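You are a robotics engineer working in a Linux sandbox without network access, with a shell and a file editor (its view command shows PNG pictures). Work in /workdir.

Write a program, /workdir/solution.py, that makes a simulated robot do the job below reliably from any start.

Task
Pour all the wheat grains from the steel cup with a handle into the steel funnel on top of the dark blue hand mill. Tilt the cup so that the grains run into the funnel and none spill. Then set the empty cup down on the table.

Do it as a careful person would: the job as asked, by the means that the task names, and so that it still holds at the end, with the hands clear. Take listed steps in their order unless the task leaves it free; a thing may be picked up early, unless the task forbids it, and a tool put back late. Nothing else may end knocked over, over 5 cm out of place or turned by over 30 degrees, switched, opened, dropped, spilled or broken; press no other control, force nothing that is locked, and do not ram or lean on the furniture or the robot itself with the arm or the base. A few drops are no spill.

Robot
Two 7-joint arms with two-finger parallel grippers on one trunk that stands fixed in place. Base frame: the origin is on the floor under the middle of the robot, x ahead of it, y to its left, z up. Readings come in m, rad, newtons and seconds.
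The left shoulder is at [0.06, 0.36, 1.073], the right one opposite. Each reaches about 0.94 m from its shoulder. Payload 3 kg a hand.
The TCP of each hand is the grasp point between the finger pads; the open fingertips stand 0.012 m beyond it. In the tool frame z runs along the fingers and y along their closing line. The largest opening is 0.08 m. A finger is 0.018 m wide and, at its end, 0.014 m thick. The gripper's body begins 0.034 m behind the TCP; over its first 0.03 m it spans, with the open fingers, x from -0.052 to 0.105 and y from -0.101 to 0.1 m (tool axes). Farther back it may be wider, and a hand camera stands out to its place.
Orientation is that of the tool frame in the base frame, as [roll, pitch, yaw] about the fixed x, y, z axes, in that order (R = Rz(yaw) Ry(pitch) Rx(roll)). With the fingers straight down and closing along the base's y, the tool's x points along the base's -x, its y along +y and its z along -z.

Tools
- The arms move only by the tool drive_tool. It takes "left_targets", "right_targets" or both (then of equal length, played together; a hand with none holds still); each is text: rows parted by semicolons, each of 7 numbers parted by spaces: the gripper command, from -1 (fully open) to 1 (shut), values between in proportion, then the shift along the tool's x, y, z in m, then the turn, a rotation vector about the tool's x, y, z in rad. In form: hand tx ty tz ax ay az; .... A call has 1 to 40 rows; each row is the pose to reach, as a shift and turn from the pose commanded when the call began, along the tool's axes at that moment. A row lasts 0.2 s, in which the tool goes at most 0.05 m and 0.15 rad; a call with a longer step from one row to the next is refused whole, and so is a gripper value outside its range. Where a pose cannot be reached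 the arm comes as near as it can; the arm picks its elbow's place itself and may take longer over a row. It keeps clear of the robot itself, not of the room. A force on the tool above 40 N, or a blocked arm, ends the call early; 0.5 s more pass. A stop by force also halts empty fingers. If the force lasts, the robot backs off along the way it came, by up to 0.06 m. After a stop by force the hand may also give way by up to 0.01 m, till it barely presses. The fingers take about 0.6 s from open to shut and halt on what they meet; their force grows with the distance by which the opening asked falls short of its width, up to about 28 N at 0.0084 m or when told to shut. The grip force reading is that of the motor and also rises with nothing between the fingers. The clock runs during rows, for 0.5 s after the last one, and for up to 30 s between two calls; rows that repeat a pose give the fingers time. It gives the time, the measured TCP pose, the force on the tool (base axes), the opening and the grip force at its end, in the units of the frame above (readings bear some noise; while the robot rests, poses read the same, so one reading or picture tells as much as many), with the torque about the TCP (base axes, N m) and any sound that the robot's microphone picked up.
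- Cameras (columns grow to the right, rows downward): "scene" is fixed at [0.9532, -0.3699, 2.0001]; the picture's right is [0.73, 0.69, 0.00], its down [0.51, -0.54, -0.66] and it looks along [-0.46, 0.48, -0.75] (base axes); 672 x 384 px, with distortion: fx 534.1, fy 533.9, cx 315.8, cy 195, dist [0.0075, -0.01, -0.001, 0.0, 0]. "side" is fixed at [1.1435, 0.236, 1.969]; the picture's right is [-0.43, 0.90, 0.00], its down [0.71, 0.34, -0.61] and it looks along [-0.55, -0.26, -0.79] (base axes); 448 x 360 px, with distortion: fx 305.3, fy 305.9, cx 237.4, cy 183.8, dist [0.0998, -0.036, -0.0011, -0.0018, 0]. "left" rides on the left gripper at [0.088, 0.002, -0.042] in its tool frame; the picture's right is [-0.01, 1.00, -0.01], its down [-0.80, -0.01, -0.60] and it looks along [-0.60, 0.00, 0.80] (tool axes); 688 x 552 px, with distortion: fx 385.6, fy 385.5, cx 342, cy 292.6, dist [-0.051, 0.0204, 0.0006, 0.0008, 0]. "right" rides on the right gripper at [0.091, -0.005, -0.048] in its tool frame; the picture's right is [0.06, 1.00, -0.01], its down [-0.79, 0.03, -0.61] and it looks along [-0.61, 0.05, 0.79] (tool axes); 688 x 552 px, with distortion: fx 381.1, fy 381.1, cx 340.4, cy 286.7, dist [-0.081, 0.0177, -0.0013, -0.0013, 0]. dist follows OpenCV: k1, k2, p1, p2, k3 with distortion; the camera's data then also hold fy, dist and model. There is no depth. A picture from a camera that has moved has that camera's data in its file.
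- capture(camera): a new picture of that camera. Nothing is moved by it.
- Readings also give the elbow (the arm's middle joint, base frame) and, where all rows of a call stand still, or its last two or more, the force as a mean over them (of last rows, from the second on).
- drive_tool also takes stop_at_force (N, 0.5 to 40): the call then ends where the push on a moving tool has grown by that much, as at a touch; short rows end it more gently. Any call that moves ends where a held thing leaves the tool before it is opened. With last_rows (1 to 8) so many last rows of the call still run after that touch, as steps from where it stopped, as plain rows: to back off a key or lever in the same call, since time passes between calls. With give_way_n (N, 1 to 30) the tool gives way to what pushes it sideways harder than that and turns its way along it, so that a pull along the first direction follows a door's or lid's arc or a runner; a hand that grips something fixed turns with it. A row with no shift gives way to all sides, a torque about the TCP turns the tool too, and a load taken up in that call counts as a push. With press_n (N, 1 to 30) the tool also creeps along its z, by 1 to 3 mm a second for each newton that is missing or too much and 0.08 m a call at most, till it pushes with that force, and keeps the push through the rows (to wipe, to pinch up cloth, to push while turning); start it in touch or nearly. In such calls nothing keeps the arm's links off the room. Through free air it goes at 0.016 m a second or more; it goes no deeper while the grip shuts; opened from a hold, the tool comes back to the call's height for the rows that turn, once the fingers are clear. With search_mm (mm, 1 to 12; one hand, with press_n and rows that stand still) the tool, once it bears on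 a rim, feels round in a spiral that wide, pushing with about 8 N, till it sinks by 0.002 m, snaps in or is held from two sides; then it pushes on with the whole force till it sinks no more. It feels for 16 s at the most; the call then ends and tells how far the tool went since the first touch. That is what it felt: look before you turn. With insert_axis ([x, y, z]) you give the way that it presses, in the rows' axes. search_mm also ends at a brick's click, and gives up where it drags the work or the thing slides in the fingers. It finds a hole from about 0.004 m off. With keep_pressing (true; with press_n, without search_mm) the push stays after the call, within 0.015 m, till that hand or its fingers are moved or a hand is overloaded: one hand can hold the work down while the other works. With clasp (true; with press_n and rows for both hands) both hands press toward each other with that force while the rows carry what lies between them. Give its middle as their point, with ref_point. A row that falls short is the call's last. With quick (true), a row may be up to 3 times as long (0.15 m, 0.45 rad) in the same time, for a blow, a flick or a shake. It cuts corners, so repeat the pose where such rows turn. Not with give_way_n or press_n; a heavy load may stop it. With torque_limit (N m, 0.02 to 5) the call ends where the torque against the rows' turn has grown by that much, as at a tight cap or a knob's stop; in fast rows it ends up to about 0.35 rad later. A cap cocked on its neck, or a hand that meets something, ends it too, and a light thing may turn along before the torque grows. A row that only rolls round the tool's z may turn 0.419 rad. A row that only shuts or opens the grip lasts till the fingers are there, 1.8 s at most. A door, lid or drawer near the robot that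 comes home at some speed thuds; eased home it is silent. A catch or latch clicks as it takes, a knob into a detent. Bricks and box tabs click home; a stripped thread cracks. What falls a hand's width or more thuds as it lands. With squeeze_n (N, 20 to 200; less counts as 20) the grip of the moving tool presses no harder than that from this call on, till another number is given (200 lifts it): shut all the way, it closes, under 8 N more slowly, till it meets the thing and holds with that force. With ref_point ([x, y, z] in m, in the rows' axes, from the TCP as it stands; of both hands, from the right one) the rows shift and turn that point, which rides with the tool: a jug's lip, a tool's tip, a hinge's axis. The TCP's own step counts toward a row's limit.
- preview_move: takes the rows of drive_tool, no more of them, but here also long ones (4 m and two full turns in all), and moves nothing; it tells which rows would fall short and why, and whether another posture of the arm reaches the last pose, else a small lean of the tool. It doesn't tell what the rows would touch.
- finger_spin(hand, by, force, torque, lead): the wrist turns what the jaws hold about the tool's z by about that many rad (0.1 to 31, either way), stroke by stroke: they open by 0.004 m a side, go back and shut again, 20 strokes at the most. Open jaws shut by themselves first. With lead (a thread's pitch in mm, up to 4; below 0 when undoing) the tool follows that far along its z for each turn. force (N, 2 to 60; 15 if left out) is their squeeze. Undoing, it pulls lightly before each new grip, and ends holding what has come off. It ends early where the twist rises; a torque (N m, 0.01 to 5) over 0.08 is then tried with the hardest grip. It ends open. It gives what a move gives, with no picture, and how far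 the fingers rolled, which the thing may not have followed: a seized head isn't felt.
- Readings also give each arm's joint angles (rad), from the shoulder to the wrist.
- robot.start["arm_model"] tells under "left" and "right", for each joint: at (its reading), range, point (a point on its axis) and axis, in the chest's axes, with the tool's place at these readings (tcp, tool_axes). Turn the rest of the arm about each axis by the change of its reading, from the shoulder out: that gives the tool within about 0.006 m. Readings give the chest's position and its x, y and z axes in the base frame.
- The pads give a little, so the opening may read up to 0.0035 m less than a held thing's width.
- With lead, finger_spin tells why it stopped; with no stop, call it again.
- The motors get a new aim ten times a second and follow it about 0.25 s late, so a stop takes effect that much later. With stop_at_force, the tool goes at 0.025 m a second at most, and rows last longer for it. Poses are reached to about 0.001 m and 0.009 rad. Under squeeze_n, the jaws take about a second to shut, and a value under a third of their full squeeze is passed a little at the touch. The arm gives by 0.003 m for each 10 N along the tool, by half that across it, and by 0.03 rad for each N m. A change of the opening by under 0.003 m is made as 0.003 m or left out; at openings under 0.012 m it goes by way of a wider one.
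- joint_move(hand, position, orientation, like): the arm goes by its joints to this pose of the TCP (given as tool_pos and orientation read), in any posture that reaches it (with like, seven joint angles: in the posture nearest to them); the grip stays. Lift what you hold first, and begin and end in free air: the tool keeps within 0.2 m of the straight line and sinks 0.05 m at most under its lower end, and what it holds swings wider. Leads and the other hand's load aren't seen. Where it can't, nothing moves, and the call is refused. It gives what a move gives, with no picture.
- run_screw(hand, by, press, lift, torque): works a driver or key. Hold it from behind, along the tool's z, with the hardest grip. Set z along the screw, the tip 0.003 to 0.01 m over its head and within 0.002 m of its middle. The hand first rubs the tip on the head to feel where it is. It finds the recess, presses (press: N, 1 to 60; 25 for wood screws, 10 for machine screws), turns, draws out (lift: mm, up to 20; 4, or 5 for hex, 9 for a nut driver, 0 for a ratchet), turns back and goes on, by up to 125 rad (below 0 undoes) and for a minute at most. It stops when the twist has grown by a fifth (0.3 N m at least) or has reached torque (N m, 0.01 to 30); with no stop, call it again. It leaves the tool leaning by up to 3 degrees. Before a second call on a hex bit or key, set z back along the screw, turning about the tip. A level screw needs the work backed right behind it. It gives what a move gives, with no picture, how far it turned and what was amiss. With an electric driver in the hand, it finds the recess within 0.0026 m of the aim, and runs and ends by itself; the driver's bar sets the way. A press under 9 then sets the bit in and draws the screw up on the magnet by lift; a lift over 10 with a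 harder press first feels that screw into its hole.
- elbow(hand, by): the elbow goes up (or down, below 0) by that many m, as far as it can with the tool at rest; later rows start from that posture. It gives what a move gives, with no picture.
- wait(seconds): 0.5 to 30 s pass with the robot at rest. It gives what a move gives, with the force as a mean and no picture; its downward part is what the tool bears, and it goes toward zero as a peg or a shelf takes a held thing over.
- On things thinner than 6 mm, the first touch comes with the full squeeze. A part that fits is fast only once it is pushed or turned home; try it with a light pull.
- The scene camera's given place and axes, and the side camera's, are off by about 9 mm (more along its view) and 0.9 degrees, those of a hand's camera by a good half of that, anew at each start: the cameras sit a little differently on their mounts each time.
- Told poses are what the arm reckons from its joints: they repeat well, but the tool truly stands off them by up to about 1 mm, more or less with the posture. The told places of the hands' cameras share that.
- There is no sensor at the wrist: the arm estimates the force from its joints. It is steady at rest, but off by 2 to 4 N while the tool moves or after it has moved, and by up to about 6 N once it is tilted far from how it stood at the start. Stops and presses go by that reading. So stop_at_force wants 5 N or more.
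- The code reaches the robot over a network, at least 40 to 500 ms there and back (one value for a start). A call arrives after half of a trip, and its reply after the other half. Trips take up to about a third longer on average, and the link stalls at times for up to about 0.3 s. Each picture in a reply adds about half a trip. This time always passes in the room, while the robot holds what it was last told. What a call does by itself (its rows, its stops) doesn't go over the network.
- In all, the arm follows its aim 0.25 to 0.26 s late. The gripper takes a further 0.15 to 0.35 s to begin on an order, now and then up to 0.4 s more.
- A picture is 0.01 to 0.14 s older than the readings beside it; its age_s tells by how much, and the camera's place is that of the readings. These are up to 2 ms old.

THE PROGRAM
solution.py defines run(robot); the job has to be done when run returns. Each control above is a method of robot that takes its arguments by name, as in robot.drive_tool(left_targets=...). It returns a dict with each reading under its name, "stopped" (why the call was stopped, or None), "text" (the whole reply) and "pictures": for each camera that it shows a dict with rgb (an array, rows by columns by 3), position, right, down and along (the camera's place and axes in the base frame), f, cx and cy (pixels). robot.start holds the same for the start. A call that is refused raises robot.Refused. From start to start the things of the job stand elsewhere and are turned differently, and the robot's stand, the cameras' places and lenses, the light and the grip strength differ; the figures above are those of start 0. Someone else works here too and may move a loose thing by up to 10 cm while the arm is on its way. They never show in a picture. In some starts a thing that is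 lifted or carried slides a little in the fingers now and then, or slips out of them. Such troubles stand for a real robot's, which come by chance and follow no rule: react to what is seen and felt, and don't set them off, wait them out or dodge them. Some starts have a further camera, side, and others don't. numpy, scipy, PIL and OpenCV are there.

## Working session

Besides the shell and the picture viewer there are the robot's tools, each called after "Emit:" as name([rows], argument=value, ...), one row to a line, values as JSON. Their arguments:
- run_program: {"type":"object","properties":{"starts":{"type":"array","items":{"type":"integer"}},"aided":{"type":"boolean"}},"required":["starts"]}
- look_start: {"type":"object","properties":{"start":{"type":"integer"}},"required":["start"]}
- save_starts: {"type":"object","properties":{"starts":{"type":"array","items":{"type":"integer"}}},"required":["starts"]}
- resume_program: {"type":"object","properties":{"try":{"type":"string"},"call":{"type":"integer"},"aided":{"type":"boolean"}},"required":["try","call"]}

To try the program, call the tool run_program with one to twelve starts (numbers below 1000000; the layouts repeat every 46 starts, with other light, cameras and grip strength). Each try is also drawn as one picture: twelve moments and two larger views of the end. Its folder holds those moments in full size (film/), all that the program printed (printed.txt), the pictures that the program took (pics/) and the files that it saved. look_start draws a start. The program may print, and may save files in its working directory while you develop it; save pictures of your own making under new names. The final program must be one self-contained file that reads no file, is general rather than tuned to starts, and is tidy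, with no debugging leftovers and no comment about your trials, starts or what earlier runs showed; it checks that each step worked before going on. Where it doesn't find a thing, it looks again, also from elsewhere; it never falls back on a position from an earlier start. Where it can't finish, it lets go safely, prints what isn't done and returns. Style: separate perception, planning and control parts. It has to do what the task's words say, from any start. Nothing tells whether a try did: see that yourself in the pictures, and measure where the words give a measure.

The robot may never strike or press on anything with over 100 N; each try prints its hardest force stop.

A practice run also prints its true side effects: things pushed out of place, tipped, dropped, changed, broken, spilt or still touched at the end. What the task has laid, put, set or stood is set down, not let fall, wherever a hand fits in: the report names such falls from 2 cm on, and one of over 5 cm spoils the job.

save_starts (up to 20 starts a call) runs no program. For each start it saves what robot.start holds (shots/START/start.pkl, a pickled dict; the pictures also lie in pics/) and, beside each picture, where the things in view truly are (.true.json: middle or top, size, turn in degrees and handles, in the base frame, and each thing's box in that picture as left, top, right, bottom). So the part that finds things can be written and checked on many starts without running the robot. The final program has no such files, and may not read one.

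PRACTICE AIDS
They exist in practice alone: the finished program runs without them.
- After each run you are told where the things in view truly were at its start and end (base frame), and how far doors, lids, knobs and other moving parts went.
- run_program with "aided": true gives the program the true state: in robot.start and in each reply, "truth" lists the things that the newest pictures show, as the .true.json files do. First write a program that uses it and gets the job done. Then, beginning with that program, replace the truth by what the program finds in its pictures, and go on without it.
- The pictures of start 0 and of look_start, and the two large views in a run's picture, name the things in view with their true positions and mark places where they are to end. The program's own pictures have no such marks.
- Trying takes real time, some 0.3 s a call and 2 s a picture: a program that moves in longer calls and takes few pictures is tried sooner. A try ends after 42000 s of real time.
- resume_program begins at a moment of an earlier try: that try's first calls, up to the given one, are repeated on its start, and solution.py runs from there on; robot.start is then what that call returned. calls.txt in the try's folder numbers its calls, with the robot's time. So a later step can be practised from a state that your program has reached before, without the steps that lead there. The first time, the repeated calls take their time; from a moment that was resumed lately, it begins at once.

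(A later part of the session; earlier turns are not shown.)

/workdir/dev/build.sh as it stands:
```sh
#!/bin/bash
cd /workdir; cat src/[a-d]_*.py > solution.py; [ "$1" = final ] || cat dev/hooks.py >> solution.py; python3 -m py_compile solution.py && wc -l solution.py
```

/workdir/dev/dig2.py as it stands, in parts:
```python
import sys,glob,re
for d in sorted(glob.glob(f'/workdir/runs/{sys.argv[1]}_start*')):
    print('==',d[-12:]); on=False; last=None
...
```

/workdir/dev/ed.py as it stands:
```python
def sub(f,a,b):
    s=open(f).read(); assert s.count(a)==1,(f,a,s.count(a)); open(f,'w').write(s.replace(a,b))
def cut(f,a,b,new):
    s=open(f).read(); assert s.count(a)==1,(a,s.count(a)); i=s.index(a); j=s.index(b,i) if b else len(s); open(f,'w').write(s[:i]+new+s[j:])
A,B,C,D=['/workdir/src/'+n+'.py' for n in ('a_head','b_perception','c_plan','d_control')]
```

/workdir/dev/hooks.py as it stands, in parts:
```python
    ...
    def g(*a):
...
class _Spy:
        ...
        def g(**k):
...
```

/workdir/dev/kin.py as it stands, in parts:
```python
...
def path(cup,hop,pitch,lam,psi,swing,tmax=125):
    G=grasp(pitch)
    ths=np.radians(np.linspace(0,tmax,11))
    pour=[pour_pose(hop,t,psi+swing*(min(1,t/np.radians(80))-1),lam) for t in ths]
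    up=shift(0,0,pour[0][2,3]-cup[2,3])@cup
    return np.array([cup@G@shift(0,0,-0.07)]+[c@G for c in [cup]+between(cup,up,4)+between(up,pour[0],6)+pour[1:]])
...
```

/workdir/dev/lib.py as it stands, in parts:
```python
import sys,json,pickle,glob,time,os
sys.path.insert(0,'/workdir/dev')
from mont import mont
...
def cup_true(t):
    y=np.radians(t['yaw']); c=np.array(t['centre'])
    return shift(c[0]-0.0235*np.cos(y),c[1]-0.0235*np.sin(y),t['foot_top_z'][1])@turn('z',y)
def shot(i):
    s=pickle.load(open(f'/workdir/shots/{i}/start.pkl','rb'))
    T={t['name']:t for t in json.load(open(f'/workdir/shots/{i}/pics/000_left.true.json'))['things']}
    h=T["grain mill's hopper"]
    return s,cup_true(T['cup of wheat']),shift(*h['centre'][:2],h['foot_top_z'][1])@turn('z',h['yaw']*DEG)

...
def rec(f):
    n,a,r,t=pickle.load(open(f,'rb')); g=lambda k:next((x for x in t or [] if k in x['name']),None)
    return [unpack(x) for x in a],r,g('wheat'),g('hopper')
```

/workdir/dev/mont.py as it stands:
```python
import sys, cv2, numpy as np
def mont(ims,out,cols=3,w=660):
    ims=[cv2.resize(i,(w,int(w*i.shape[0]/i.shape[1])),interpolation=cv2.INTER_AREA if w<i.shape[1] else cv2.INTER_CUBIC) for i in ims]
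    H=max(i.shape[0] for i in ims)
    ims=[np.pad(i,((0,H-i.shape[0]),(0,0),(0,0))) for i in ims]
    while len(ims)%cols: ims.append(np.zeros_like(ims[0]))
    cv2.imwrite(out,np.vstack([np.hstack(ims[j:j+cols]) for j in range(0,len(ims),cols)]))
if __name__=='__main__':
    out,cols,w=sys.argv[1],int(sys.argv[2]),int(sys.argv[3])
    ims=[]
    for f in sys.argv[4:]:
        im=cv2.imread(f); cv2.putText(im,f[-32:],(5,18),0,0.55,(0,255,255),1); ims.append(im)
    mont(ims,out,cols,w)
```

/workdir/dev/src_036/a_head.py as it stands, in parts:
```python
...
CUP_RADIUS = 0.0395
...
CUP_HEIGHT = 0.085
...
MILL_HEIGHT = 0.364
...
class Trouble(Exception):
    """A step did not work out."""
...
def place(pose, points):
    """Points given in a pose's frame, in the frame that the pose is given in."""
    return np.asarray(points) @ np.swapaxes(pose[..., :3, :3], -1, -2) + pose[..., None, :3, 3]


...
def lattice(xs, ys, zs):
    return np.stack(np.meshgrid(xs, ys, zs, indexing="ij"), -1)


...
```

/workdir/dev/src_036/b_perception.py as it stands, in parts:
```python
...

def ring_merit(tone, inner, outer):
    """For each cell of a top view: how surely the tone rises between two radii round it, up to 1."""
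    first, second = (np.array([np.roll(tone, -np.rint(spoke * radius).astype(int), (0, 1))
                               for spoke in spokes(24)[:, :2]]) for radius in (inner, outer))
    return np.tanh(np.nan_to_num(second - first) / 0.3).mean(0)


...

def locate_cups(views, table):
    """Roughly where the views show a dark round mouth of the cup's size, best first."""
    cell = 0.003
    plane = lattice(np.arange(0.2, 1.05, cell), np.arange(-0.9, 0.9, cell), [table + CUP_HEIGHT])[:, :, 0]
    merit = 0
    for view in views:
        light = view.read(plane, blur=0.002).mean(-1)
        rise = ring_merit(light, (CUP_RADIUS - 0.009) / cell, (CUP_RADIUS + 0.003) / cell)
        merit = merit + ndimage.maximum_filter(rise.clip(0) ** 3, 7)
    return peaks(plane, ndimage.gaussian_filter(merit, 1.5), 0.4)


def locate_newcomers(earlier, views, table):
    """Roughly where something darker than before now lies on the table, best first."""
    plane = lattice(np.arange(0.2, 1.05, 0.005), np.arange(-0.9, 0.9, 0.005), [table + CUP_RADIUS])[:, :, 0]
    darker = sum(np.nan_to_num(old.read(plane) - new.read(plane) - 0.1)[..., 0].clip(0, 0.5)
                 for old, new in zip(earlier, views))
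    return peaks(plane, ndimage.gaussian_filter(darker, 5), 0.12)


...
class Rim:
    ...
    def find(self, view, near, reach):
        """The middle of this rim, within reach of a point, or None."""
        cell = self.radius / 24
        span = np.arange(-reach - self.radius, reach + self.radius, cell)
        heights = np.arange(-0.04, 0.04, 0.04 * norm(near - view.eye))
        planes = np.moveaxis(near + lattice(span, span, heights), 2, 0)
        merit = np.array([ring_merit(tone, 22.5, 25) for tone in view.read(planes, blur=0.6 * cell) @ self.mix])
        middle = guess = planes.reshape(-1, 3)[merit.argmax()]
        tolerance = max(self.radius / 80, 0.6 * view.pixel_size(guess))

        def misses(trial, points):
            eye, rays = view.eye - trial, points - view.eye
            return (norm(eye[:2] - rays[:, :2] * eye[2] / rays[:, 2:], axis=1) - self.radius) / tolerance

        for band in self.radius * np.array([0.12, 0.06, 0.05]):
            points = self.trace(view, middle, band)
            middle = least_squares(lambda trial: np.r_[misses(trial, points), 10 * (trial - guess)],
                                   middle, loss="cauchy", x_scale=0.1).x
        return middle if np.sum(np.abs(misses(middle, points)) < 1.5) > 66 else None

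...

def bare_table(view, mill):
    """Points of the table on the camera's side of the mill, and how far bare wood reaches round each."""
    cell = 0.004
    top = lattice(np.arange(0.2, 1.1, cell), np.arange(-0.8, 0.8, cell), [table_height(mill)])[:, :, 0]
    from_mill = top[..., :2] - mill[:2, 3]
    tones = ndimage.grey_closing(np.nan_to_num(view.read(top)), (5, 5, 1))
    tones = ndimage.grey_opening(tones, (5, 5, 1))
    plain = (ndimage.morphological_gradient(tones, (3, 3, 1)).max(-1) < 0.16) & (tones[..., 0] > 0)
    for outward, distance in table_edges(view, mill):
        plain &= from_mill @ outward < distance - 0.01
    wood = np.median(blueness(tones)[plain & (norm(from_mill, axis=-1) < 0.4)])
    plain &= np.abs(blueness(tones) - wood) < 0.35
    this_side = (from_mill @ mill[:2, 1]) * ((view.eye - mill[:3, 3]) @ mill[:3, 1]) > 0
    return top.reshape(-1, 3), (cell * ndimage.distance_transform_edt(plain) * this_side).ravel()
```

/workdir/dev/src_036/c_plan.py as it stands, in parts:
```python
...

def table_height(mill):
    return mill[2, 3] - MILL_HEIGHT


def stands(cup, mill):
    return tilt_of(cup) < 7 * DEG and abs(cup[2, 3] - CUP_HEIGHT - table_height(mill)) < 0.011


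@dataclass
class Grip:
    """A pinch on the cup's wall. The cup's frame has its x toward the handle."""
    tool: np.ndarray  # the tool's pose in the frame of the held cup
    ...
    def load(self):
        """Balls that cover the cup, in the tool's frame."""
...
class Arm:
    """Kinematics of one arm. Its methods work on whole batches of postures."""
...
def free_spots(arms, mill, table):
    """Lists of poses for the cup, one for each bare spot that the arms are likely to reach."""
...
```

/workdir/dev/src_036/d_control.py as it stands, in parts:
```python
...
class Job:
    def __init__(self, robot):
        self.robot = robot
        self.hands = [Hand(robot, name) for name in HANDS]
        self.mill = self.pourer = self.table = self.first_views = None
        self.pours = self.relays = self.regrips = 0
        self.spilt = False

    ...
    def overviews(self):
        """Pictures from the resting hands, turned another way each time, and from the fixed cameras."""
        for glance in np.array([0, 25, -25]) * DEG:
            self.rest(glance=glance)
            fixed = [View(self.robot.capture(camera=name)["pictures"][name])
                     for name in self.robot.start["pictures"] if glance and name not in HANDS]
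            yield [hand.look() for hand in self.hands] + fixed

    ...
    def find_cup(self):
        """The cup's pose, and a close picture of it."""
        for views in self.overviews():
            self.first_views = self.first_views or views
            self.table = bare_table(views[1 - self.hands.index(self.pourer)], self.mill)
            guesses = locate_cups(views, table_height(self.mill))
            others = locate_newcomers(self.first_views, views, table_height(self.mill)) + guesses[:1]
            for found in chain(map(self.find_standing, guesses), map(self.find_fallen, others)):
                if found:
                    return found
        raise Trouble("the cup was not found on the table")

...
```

Emit:
run_program(starts=[34,35,36,37,38,39,40,41,42,43,44,45], aided=false)

```text
start 34: the program ran to its end; ended at 164 s after 89 calls; force stops 0; side effects: none; picture: runs/037_start34/film.png
truly, at the start (base frame, m): cup of wheat middle [0.771, 0.43, 0.912], turned -7.0 degrees; grain mill's hopper middle [0.688, -0.15, 1.187], turned 2.0 degrees
truly, at the end (base frame, m): cup of wheat middle [0.414, 0.274, 0.912], turned 90.0 degrees; grain mill's hopper middle [0.688, -0.15, 1.187], turned 2.0 degrees
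truly, parts that move: grain mill crank turns from 0 (shut) to 360 (open) degrees: 0 at the start, 0 to 0 on the way, 0 at the end; burr screw turns from 0 (shut) to 90 (open) degrees: 0 at the start, 0 to 0 on the way, 0 at the end; kitchen scale tare button slides from 0 (shut) to 2 (open) mm: -0 at the start, -0 to -0 on the way, -0 at the end; table right north drawer slides from 0 (shut) to 288 (open) mm: 0 at the start, 0 to 0 on the way, 0 at the end; grain mill crank grip turns from 0 (shut) to 360 (open) degrees: 0 at the start, 0 to 0 on the way, 0 at the end
The wheat is in the funnel and the empty cup stands on the table.

start 35: the program ran to its end; ended at 132 s after 70 calls; force stops 0; side effects: none; picture: runs/037_start35/film.png
truly, at the start (base frame, m): cup of wheat middle [0.712, 0.089, 0.907], turned 82.0 degrees; grain mill's hopper middle [0.642, -0.251, 1.182], turned -6.0 degrees
truly, at the end (base frame, m): cup of wheat middle [0.713, 0.086, 0.907], turned 81.0 degrees; grain mill's hopper middle [0.642, -0.251, 1.182], turned -6.0 degrees
truly, parts that move: grain mill crank turns from 0 (shut) to 360 (open) degrees: 0 at the start, 0 to 0 on the way, 0 at the end; burr screw turns from 0 (shut) to 90 (open) degrees: 0 at the start, 0 to 0 on the way, 0 at the end; kitchen scale tare button slides from 0 (shut) to 2 (open) mm: -0 at the start, -0 to -0 on the way, -0 at the end; grain mill crank grip turns from 0 (shut) to 360 (open) degrees: 0 at the start, 0 to 0 on the way, 0 at the end
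The wheat is in the funnel and the empty cup stands on the table.

start 36: the program ran to its end; ended at 164 s after 86 calls; force stops 0; side effects: none; picture: runs/037_start36/film.png
truly, at the start (base frame, m): cup of wheat middle [0.869, 0.096, 0.901], turned 101.0 degrees; grain mill's hopper middle [0.635, -0.461, 1.176], turned -4.0 degrees
truly, at the end (base frame, m): cup of wheat middle [0.414, -0.028, 0.901], turned 88.0 degrees; grain mill's hopper middle [0.635, -0.461, 1.176], turned -4.0 degrees
truly, parts that move: grain mill crank turns from 0 (shut) to 360 (open) degrees: 0 at the start, 0 to 0 on the way, 0 at the end; burr screw turns from 0 (shut) to 90 (open) degrees: 0 at the start, 0 to 0 on the way, 0 at the end; table right north drawer slides from 0 (shut) to 288 (open) mm: 0 at the start, 0 to 0 on the way, 0 at the end; kitchen scale tare button slides from 0 (shut) to 2 (open) mm: -0 at the start, -0 to -0 on the way, -0 at the end; grain mill crank grip turns from 0 (shut) to 360 (open) degrees: 0 at the start, 0 to 0 on the way, 0 at the end
The wheat is in the funnel and the empty cup stands on the table.

start 37: the program ran to its end; ended at 197 s after 96 calls; force stops 0; side effects: none; picture: runs/037_start37/film.png
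truly, at the start (base frame, m): cup of wheat middle [0.757, 0.134, 0.895], turned -175.0 degrees; grain mill's hopper middle [0.702, -0.248, 1.171], turned -7.0 degrees
truly, at the end (base frame, m): cup of wheat middle [0.693, -0.01, 0.895], turned -150.0 degrees; grain mill's hopper middle [0.702, -0.248, 1.171], turned -7.0 degrees
truly, parts that move: grain mill crank turns from 0 (shut) to 360 (open) degrees: 0 at the start, 0 to 0 on the way, 0 at the end; burr screw turns from 0 (shut) to 90 (open) degrees: 0 at the start, 0 to 0 on the way, 0 at the end; kitchen scale tare button slides from 0 (shut) to 2 (open) mm: -0 at the start, -0 to -0 on the way, -0 at the end; grain mill crank grip turns from 0 (shut) to 360 (open) degrees: 0 at the start, 0 to 0 on the way, 0 at the end
The wheat is in the funnel and the empty cup stands on the table.

start 38: the program ran to its end; ended at 195 s after 95 calls; force stops 0; side effects: none; picture: runs/037_start38/film.png
truly, at the start (base frame, m): cup of wheat middle [0.557, 0.458, 0.895], turned 166.0 degrees; grain mill's hopper middle [0.75, -0.089, 1.17], turned 2.0 degrees
truly, at the end (base frame, m): cup of wheat middle [0.662, 0.039, 0.895], turned -119.0 degrees; grain mill's hopper middle [0.75, -0.089, 1.17], turned 2.0 degrees
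truly, parts that move: grain mill crank turns from 0 (shut) to 360 (open) degrees: 0 at the start, 0 to 0 on the way, 0 at the end; burr screw turns from 0 (shut) to 90 (open) degrees: 0 at the start, 0 to 0 on the way, 0 at the end; kitchen scale tare button slides from 0 (shut) to 2 (open) mm: -0 at the start, -0 to -0 on the way, -0 at the end; grain mill crank grip turns from 0 (shut) to 360 (open) degrees: 0 at the start, 0 to 0 on the way, 0 at the end; table left south drawer slides from 0 (shut) to 288 (open) mm: 0 at the start, 0 to 0 on the way, 0 at the end
The wheat is in the funnel and the empty cup stands on the table.

start 39: the program ran to its end; ended at 182 s after 91 calls; force stops 0; side effects: none; picture: runs/037_start39/film.png
truly, at the start (base frame, m): cup of wheat middle [0.728, 0.175, 0.897], turned 129.0 degrees; grain mill's hopper middle [0.643, -0.218, 1.172], turned -5.0 degrees
truly, at the end (base frame, m): cup of wheat middle [0.433, 0.235, 0.897], turned 92.0 degrees; grain mill's hopper middle [0.643, -0.218, 1.172], turned -5.0 degrees
truly, parts that move: grain mill crank turns from 0 (shut) to 360 (open) degrees: 0 at the start, 0 to 0 on the way, 0 at the end; burr screw turns from 0 (shut) to 90 (open) degrees: 0 at the start, 0 to 0 on the way, 0 at the end; kitchen scale tare button slides from 0 (shut) to 2 (open) mm: -0 at the start, -0 to -0 on the way, -0 at the end; grain mill crank grip turns from 0 (shut) to 360 (open) degrees: 0 at the start, 0 to 0 on the way, 0 at the end
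The wheat is in the funnel and the empty cup stands on the table.

start 40: the program ran to its end; ended at 167 s after 78 calls; force stops 0; side effects: none; picture: runs/037_start40/film.png
truly, at the start (base frame, m): cup of wheat middle [0.309, 0.923, 0.91], turned 67.0 degrees; grain mill's hopper middle [0.639, 0.398, 1.185], turned 43.0 degrees
truly, at the end (base frame, m): cup of wheat middle [0.308, 0.925, 0.91], turned 69.0 degrees; grain mill's hopper middle [0.639, 0.398, 1.185], turned 43.0 degrees
truly, parts that move: burr screw turns from 0 (shut) to 90 (open) degrees: 0 at the start, 0 to 0 on the way, 0 at the end; grain mill crank turns from 0 (shut) to 360 (open) degrees: 0 at the start, 0 to 0 on the way, 0 at the end; table right north drawer slides from 0 (shut) to 288 (open) mm: 0 at the start, 0 to 0 on the way, 0 at the end; grain mill crank grip turns from 0 (shut) to 360 (open) degrees: 0 at the start, 0 to 0 on the way, 0 at the end
The wheat is in the funnel and the empty cup stands on the table.

start 41: the program ran to its end; ended at 188 s after 93 calls; force stops 0; side effects: none; picture: runs/037_start41/film.png
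truly, at the start (base frame, m): cup of wheat middle [0.695, 0.115, 0.906], turned 170.0 degrees; grain mill's hopper middle [0.689, -0.214, 1.181], turned -2.0 degrees
truly, at the end (base frame, m): cup of wheat middle [0.468, 0.239, 0.906], turned -61.0 degrees; grain mill's hopper middle [0.689, -0.214, 1.181], turned -2.0 degrees
truly, parts that move: grain mill crank turns from 0 (shut) to 360 (open) degrees: 0 at the start, 0 to 0 on the way, 0 at the end; burr screw turns from 0 (shut) to 90 (open) degrees: 0 at the start, 0 to 0 on the way, 0 at the end; kitchen scale tare button slides from 0 (shut) to 2 (open) mm: -0 at the start, -0 to -0 on the way, -0 at the end; grain mill crank grip turns from 0 (shut) to 360 (open) degrees: 0 at the start, 0 to 0 on the way, 0 at the end
The wheat is in the funnel and the empty cup stands on the table.

start 42: the program ran to its end; ended at 162 s after 92 calls; force stops 0; side effects: none; picture: runs/037_start42/film.png
truly, at the start (base frame, m): cup of wheat middle [0.81, 0.325, 0.895], turned -15.0 degrees; grain mill's hopper middle [0.729, -0.213, 1.17], turned -6.0 degrees
truly, at the end (base frame, m): cup of wheat middle [0.482, -0.042, 0.895], turned -59.0 degrees; grain mill's hopper middle [0.729, -0.213, 1.17], turned -6.0 degrees
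truly, parts that move: grain mill crank turns from 0 (shut) to 360 (open) degrees: 0 at the start, 0 to 0 on the way, 0 at the end; burr screw turns from 0 (shut) to 90 (open) degrees: 0 at the start, 0 to 0 on the way, 0 at the end; kitchen scale tare button slides from 0 (shut) to 2 (open) mm: -0 at the start, -0 to -0 on the way, -0 at the end; grain mill crank grip turns from 0 (shut) to 360 (open) degrees: 0 at the start, 0 to 0 on the way, 0 at the end
The wheat is in the funnel and the empty cup stands on the table.

start 43: the program ran to its end; ended at 176 s after 92 calls; force stops 0; side effects: none; picture: runs/037_start43/film.png
truly, at the start (base frame, m): cup of wheat middle [0.677, 0.345, 0.901], turned 179.0 degrees; grain mill's hopper middle [0.678, -0.032, 1.176], turned 6.0 degrees
truly, at the end (base frame, m): cup of wheat middle [0.4, 0.352, 0.901], turned -36.0 degrees; grain mill's hopper middle [0.678, -0.032, 1.176], turned 6.0 degrees
truly, parts that move: grain mill crank turns from 0 (shut) to 360 (open) degrees: 0 at the start, 0 to 0 on the way, 0 at the end; burr screw turns from 0 (shut) to 90 (open) degrees: 0 at the start, 0 to 0 on the way, 0 at the end; grain mill crank grip turns from 0 (shut) to 360 (open) degrees: 0 at the start, 0 to 0 on the way, 0 at the end; kitchen scale tare button slides from 0 (shut) to 2 (open) mm: -0 at the start, -0 to -0 on the way, -0 at the end; table left south drawer slides from 0 (shut) to 288 (open) mm: 0 at the start, 0 to 0 on the way, 0 at the end
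The wheat is in the funnel and the empty cup stands on the table.

start 44: the program ran to its end; ended at 206 s after 95 calls; force stops 0; side effects: none; picture: runs/037_start44/film.png
truly, at the start (base frame, m): cup of wheat middle [0.824, 0.226, 0.91], turned 142.0 degrees; grain mill's hopper middle [0.69, -0.232, 1.185], turned -4.0 degrees
truly, at the end (base frame, m): cup of wheat middle [0.677, 0.096, 0.91], turned -59.0 degrees; grain mill's hopper middle [0.69, -0.232, 1.185], turned -4.0 degrees
truly, parts that move: burr screw turns from 0 (shut) to 90 (open) degrees: 0 at the start, 0 to 0 on the way, 0 at the end; grain mill crank turns from 0 (shut) to 360 (open) degrees: 0 at the start, 0 to 0 on the way, 0 at the end; kitchen scale tare button slides from 0 (shut) to 2 (open) mm: -0 at the start, -0 to -0 on the way, -0 at the end; grain mill crank grip turns from 0 (shut) to 360 (open) degrees: 0 at the start, 0 to 0 on the way, 0 at the end
The wheat is in the funnel and the empty cup stands on the table.

start 45: the program ran to its end; ended at 189 s after 89 calls; force stops 0; side effects: none; picture: runs/037_start45/film.png
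truly, at the start (base frame, m): cup of wheat middle [0.732, 0.091, 0.893], turned -118.0 degrees; grain mill's hopper middle [0.744, -0.044, 1.169], turned 6.0 degrees
truly, at the end (base frame, m): cup of wheat middle [0.461, -0.024, 0.893], turned -119.0 degrees; grain mill's hopper middle [0.744, -0.044, 1.169], turned 6.0 degrees
truly, parts that move: grain mill crank turns from 0 (shut) to 360 (open) degrees: 0 at the start, 0 to 0 on the way, 0 at the end; burr screw turns from 0 (shut) to 90 (open) degrees: 0 at the start, 0 to 0 on the way, 0 at the end; grain mill crank grip turns from 0 (shut) to 360 (open) degrees: 0 at the start, 0 to 0 on the way, 0 at the end; kitchen scale tare button slides from 0 (shut) to 2 (open) mm: -0 at the start, -0 to -0 on the way, -0 at the end; table left south drawer slides from 0 (shut) to 288 (open) mm: 0 at the start, 0 to 0 on the way, 0 at the end
The wheat is in the funnel and the empty cup stands on the table.
```

```bash
cd /workdir && cat > dev/v_end2.py <<'EOF'
from lib import *
ims=[]
for d in sorted(glob.glob(f'runs/{sys.argv[1]}_start*'),key=lambda d:int(d.split('start')[1])):
    P=sorted(p for p in glob.glob(d+'/pics/*') if p.endswith(('.png','.jpg')))
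    for p,R in ((P[-3],95),(P[-1],170)):
        im=cv2.imread(p); c=json.load(open(os.path.splitext(p)[0]+'.json')); x,y=int(c['cx']),int(c['cy']); R=int(R*c['f']/385)
        im=cv2.resize(im[max(0,y-R):y+R,max(0,x-R):x+R],(170,170),interpolation=cv2.INTER_AREA)
        cv2.putText(im,d.split('start')[1],(2,14),0,0.5,(0,255,255),1); ims.append(im)
ims+=[0*ims[0]]*(-len(ims)%8)
cv2.imwrite(f'viz/end{sys.argv[1]}.png',np.vstack([np.hstack(ims[i:i+8]) for i in range(0,len(ims),8)]))
EOF
ls runs/037_start40/pics | tail -6; dev/py dev/v_end2.py 037; cut -c1-60 runs/037_start40/calls.txt | awk '{printf "%s %s; ", $1, $2" "$3" "$4}' | cut -c1-1500
```

```text
091_left.json
091_left.png
094_left.json
094_left.png
097_left.json
097_left.png
1 3.0 s joint_move; 2 5.2 s joint_move; 3 7.4 s joint_move; 4 9.4 s joint_move; 5 9.8 s capture; 6 12.0 s joint_move; 7 13.9 s joint_move; 8 15.7 s joint_move; 9 17.6 s joint_move; 10 17.9 s capture; 11 18.5 s capture; 12 21.0 s joint_move; 13 22.7 s joint_move; 14 23.1 s capture; 15 23.6 s capture; 16 24.1 s capture; 17 24.7 s capture; 18 27.1 s joint_move; 19 29.8 s joint_move; 20 30.1 s capture; 21 33.9 s drive_tool; 22 35.8 s joint_move; 23 37.6 s joint_move; 24 39.4 s joint_move; 25 41.2 s joint_move; 26 42.3 s drive_tool; 27 42.6 s capture; 28 45.3 s drive_tool; 29 45.6 s capture; 30 49.8 s drive_tool; 31 52.0 s drive_tool; 32 52.4 s capture; 33 55.6 s drive_tool; 34 55.9 s capture; 35 65.4 s drive_tool; 36 70.2 s drive_tool; 37 70.6 s capture; 38 75.5 s drive_tool; 39 75.8 s capture; 40 80.6 s drive_tool; 41 80.9 s capture; 42 86.7 s drive_tool; 43 87.1 s capture; 44 93.1 s drive_tool; 45 96.0 s wait; 46 96.3 s capture; 47 103.9 s drive_tool; 48 104.2 s capture; 49 113.7 s drive_tool; 50 118.6 s drive_tool; 51 118.9 s capture; 52 123.5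 s drive_tool; 53 123.9 s capture; 54 128.4 s drive_tool; 55 128.8 s capture; 56 131.2 s drive_tool; 57 133.9 s drive_tool; 58 135.9 s drive_tool; 59 138.4 s joint_move; 60 140.7 s joint_move; 61 141.1 s capture; 62 141.6 s capture; 63 144.0 s joint_move; 64 145.7 s joint_move; 65 146.0 s capture; 66 146.5 s capture; 67 147.1 s capture; 68 147.6 s capture; 69 149.9 s joint_move; 70 153.3 s joint_move; 71 153.7 s capture; 72 156.1 s joint_
```

View /workdir/viz/end037.png

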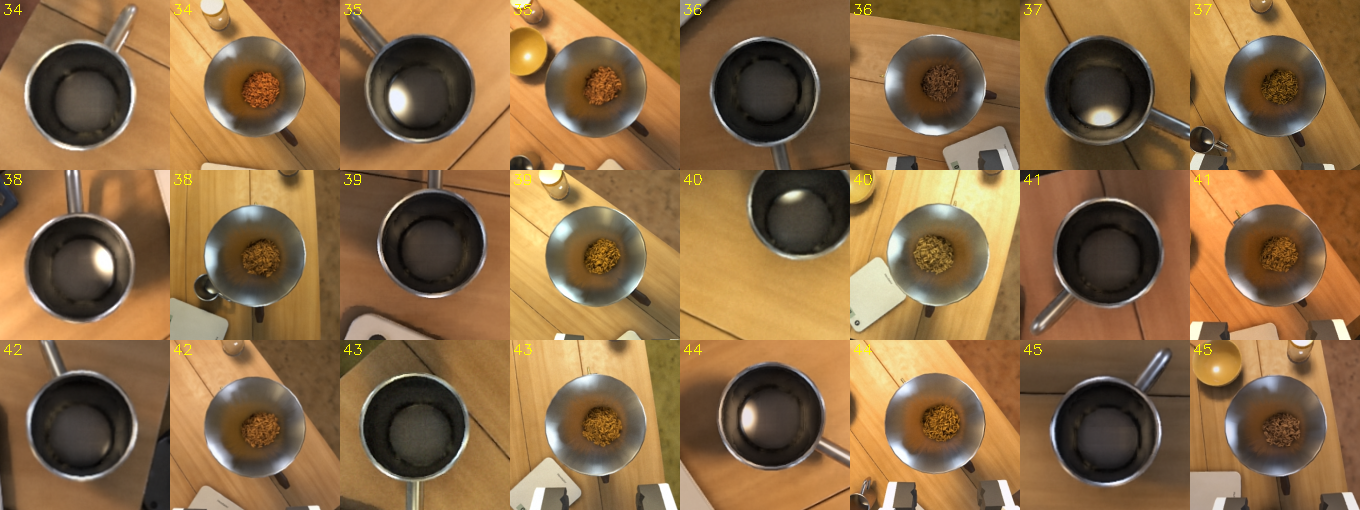

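View /workdir/runs/037_start40/film.png

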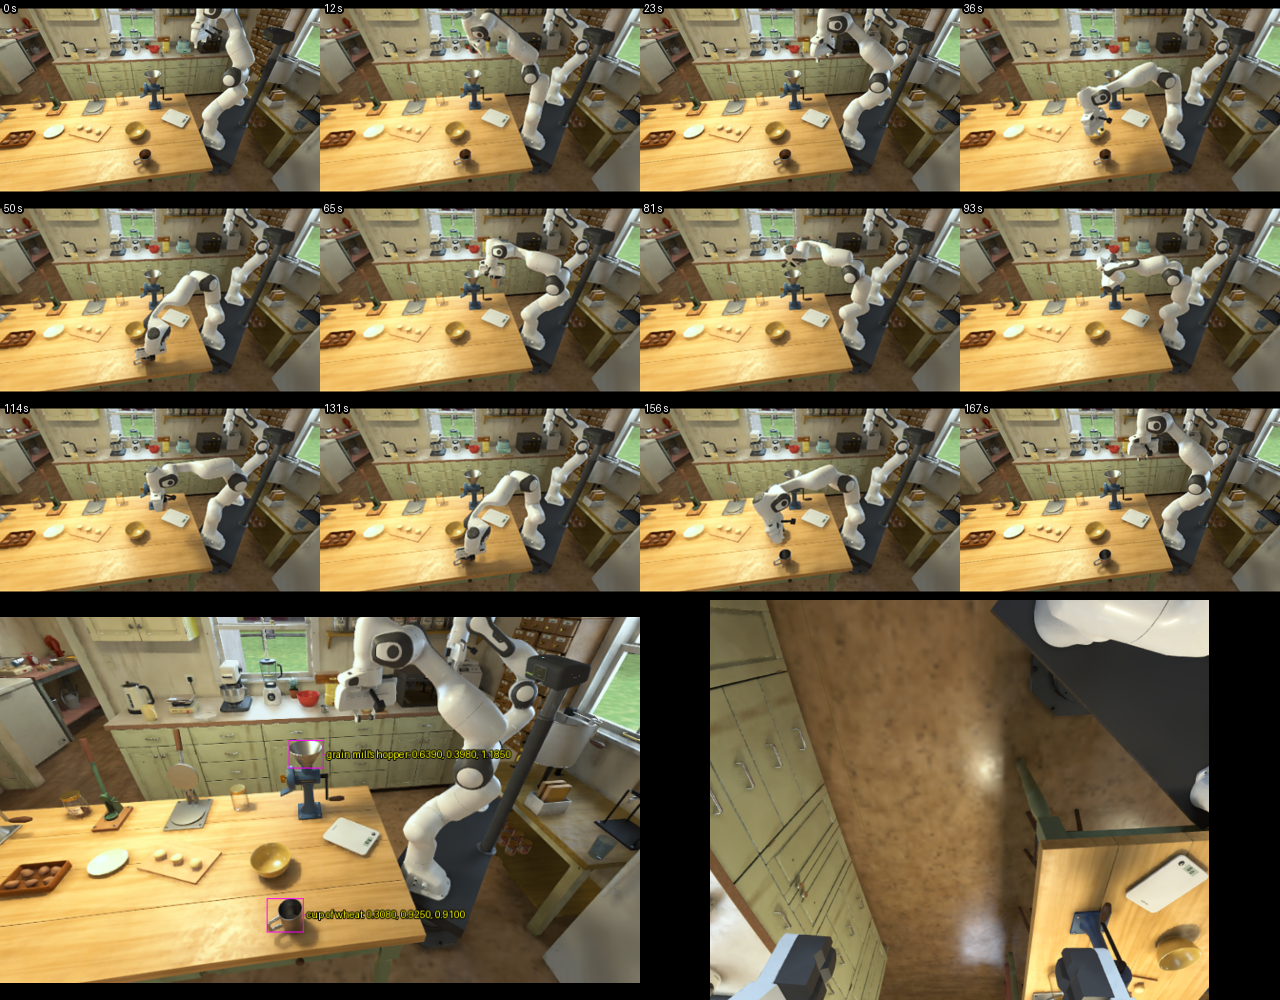

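```bash
cd /workdir && cat > /tmp/e.py <<'EOF'
import sys; sys.path.insert(0,'/workdir/dev')
from ed import *
sub(C,'''def table_height(mill):
    return mill[2, 3] - MILL_HEIGHT


''','')
sub(B,'''def ring_merit(tone''','''def table_height(mill):
    return mill[2, 3] - MILL_HEIGHT


def work_area(mill, cell, height):
    """A level grid so high above the table: before the robot, and to either side of the mill."""
    xs, ys = np.arange(0.1, 1.1, cell), mill[1, 3] + np.arange(-0.95, 0.95, cell)
    return lattice(xs, ys, [table_height(mill) + height])[:, :, 0]


def ring_merit(tone''')
sub(B,'def locate_cups(views, table)','def locate_cups(views, mill)')
sub(B,'lattice(np.arange(0.2, 1.05, cell), np.arange(-0.9, 0.9, cell), [table + CUP_HEIGHT])[:, :, 0]','work_area(mill, cell, CUP_HEIGHT)')
sub(B,'def locate_newcomers(earlier, views, table)','def locate_newcomers(earlier, views, mill)')
sub(B,'lattice(np.arange(0.2, 1.05, 0.005), np.arange(-0.9, 0.9, 0.005), [table + CUP_RADIUS])[:, :, 0]','work_area(mill, 0.005, CUP_RADIUS)')
cut(B,'def bare_table(view, mill)','    from_mill = top','''def bare_table(views, mill, cup):
    """Points of the table on the cup's side of the mill, and how far bare wood reaches round each."""
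    cell = 0.004
    cup_side = mill[:2, 1] * np.sign((inv(mill) @ cup)[1, 3])
    view = max(views, key=lambda view: view.eye[:2] @ cup_side)
    top = work_area(mill, cell, 0)
''')
cut(B,'    this_side = (from_mill',None,'''    margins = cell * ndimage.distance_transform_edt(plain) * (from_mill @ cup_side > 0)
    return top.reshape(-1, 3), margins.ravel()


''')
sub(B,'def misses(trial, points):\n            eye, rays = view.eye - trial,','def misses(centre, points):\n            eye, rays = view.eye - centre,')
sub(B,'lambda trial: np.r_[misses(trial, points), 10 * (trial - guess)]','lambda centre: np.r_[misses(centre, points), 10 * (centre - guess)]')
sub(D,'self.table = self.first_views = None','self.table = self.first_views = self.first_cup = None')
cut(D,'''        """The cup's pose, and a close picture of it."""''','''        raise Trouble("the cup was not found on the table")''','''        """The cup's pose, and a close picture of it. Also notes where the table is bare."""
        for views in self.overviews():
            self.first_views = self.first_views or views
            guesses = locate_cups(views, self.mill)
            others = locate_newcomers(self.first_views, views, self.mill) + guesses[:1]
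            for cup, view in filter(None, chain(map(self.find_standing, guesses), map(self.find_fallen, others))):
                if self.first_cup is None:
                    self.first_cup = cup
                self.table = bare_table(views[:2], self.mill, self.first_cup)
                return cup, view
''')
EOF
python3 /tmp/e.py; dev/build.sh; cat > dev/t_area.py <<'EOF'
from lib import *
n=bad=0; odd=[]; same=[]
for d in sorted(glob.glob('runs/03[016]_start*')):
    b=sorted(glob.glob(d+'/rec/*bare*'))[0]; v,mill=rec(b)[0]
    f=sorted(glob.glob(d+'/rec/*locate_cups*'))[0]; a,r,c,h=rec(f); g=locate_cups(a[0],mill); n+=1
    if not g or norm(g[0]-r[0])>0.01: bad+=1; print(d,g,r)
    odd+=[x[:2].round(2) for x in g if x[0]<0.3 or abs(x[1])>0.6]
    t=bare_table(a[0][:2],mill,cup_true(c)); S=np.array([s[0][:3,3] for s in islice(free_spots([Arm(shot(0)[0],'left')],mill,t),5) if s])
    L=place(inv(mill),S); same.append([L[:,0].min(),L[:,1].max()])
print(n,'changed',bad,'guesses off the table',odd,'spot extremes in mill frame',np.min(same,0)[0],np.max(same,0)[1])
EOF
dev/py dev/t_area.py
```

```text
1326 solution.py
36 changed 0 guesses off the table [] spot extremes in mill frame -0.3011201394298848 0.6247876425888786
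```

Emit:
run_program(starts=[86,132,178,82,188,89], aided=true)

```text
start 86: the program ran to its end; ended at 289 s after 116 calls; force stops 0; side effects: wheat cup tipped; picture: runs/038_start86/film.png
truly, at the start (base frame, m): cup of wheat middle [0.309, 0.923, 0.91], turned 67.0 degrees; grain mill's hopper middle [0.639, 0.398, 1.185], turned 43.0 degrees
truly, at the end (base frame, m): cup of wheat middle [0.387, 0.914, 0.894], turned 102.0 degrees; grain mill's hopper middle [0.639, 0.398, 1.185], turned 43.0 degrees
truly, parts that move: grain mill crank turns from 0 (shut) to 360 (open) degrees: 0 at the start, 0 to 0 on the way, 0 at the end; burr screw turns from 0 (shut) to 90 (open) degrees: 0 at the start, 0 to 0 on the way, 0 at the end; grain mill crank grip turns from 0 (shut) to 360 (open) degrees: 0 at the start, 0 to 0 on the way, 0 at the end; table left south drawer slides from 0 (shut) to 288 (open) mm: 0 at the start, 0 to 0 on the way, 0 at the end; kitchen scale tare button slides from 0 (shut) to 2 (open) mm: -0 at the start, -0 to -0 on the way, -0 at the end
While setting the cup down: the cup has slipped out of the fingers.
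Not done: the cup was not found on the table. The cup has been poured.

start 132: the program ran to its end; ended at 152 s after 74 calls; force stops 0; side effects: none; picture: runs/038_start132/film.png
truly, at the start (base frame, m): cup of wheat middle [0.309, 0.923, 0.91], turned 67.0 degrees; grain mill's hopper middle [0.639, 0.398, 1.185], turned 43.0 degrees
truly, at the end (base frame, m): cup of wheat middle [0.308, 0.924, 0.91], turned 68.0 degrees; grain mill's hopper middle [0.639, 0.398, 1.185], turned 43.0 degrees
truly, parts that move: grain mill crank turns from 0 (shut) to 360 (open) degrees: 0 at the start, 0 to 0 on the way, 0 at the end; burr screw turns from 0 (shut) to 90 (open) degrees: 0 at the start, 0 to 0 on the way, 0 at the end; grain mill crank grip turns from 0 (shut) to 360 (open) degrees: 0 at the start, 0 to 0 on the way, 0 at the end; kitchen scale tare button slides from 0 (shut) to 2 (open) mm: -0 at the start, -0 to -0 on the way, -0 at the end
The wheat is in the funnel and the empty cup stands on the table.

start 178: the program ran to its end; ended at 209 s after 101 calls; force stops 0; side effects: none; picture: runs/038_start178/film.png
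truly, at the start (base frame, m): cup of wheat middle [0.309, 0.923, 0.91], turned 67.0 degrees; grain mill's hopper middle [0.639, 0.398, 1.185], turned 43.0 degrees
truly, at the end (base frame, m): cup of wheat middle [0.309, 0.924, 0.91], turned 67.0 degrees; grain mill's hopper middle [0.639, 0.398, 1.185], turned 43.0 degrees
truly, parts that move: grain mill crank turns from 0 (shut) to 360 (open) degrees: 0 at the start, 0 to 0 on the way, 0 at the end; burr screw turns from 0 (shut) to 90 (open) degrees: 0 at the start, 0 to 0 on the way, 0 at the end; kitchen scale tare button slides from 0 (shut) to 2 (open) mm: -0 at the start, -0 to -0 on the way, -0 at the end; grain mill crank grip turns from 0 (shut) to 360 (open) degrees: 0 at the start, 0 to 0 on the way, 0 at the end; table right north drawer slides from 0 (shut) to 288 (open) mm: 0 at the start, 0 to 0 on the way, 0 at the end; tortilla press lever turns from -8 (shut) to 95 (open) degrees: 95 at the start, 95 to 95 on the way, 95 at the end
The wheat is in the funnel and the empty cup stands on the table.

start 82: the program ran to its end; ended at 166 s after 86 calls; force stops 0; side effects: none; picture: runs/038_start82/film.png
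truly, at the start (base frame, m): cup of wheat middle [0.869, 0.096, 0.901], turned 101.0 degrees; grain mill's hopper middle [0.635, -0.461, 1.176], turned -4.0 degrees
truly, at the end (base frame, m): cup of wheat middle [0.421, -0.012, 0.901], turned 88.0 degrees; grain mill's hopper middle [0.635, -0.461, 1.176], turned -4.0 degrees
truly, parts that move: grain mill crank turns from 0 (shut) to 360 (open) degrees: 0 at the start, 0 to 0 on the way, 0 at the end; burr screw turns from 0 (shut) to 90 (open) degrees: 0 at the start, 0 to 0 on the way, 0 at the end; table right north drawer slides from 0 (shut) to 288 (open) mm: 0 at the start, 0 to 0 on the way, 0 at the end; kitchen scale tare button slides from 0 (shut) to 2 (open) mm: -0 at the start, -0 to -0 on the way, -0 at the end; grain mill crank grip turns from 0 (shut) to 360 (open) degrees: 0 at the start, 0 to 0 on the way, 0 at the end
The wheat is in the funnel and the empty cup stands on the table.

start 188: the program ran to its end; ended at 414 s after 149 calls; force stops 0; side effects: wheat cup tipped; picture: runs/038_start188/film.png
truly, at the start (base frame, m): cup of wheat middle [0.775, 0.228, 0.893], turned -15.0 degrees; grain mill's hopper middle [0.61, -0.265, 1.168], turned -41.0 degrees
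truly, at the end (base frame, m): cup of wheat middle [0.302, 0.397, 0.018], turned 1.0 degrees; grain mill's hopper middle [0.61, -0.265, 1.168], turned -41.0 degrees
truly, parts that move: burr screw turns from 0 (shut) to 90 (open) degrees: 0 at the start, 0 to 0 on the way, 0 at the end; grain mill crank turns from 0 (shut) to 360 (open) degrees: 0 at the start, 0 to 0 on the way, 0 at the end; kitchen scale tare button slides from 0 (shut) to 2 (open) mm: -0 at the start, -0 to -0 on the way, -0 at the end; grain mill crank grip turns from 0 (shut) to 360 (open) degrees: 0 at the start, 0 to 0 on the way, 0 at the end; table left south drawer slides from 0 (shut) to 288 (open) mm: 0 at the start, 0 to 0 on the way, 0 at the end
Gripping anew, because the cup has slid toward the fingertips.
Looking again, because the right hand did not get through (stopped in row 31 (right hand): the held thing left the tool; the commanded pose is now the measured one).
Not done: the cup was not found on the table. The cup has not been poured.

start 89: the program ran to its end; ended at 241 s after 125 calls; force stops 0; side effects: none; picture: runs/038_start89/film.png
truly, at the start (base frame, m): cup of wheat middle [0.677, 0.345, 0.901], turned 179.0 degrees; grain mill's hopper middle [0.678, -0.032, 1.176], turned 6.0 degrees
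truly, at the end (base frame, m): cup of wheat middle [0.409, 0.347, 0.901], turned -34.0 degrees; grain mill's hopper middle [0.678, -0.032, 1.176], turned 6.0 degrees
truly, parts that move: grain mill crank turns from 0 (shut) to 360 (open) degrees: 0 at the start, 0 to 0 on the way, 0 at the end; burr screw turns from 0 (shut) to 90 (open) degrees: 0 at the start, 0 to 0 on the way, 0 at the end; grain mill crank grip turns from 0 (shut) to 360 (open) degrees: 0 at the start, 0 to 0 on the way, 0 at the end; kitchen scale tare button slides from 0 (shut) to 2 (open) mm: -0 at the start, -0 to -0 on the way, -0 at the end; table left south drawer slides from 0 (shut) to 288 (open) mm: 0 at the start, 0 to 0 on the way, 0 at the end
Gripping anew, because the cup has slid toward the fingertips.
The wheat is in the funnel and the empty cup stands on the table.
```

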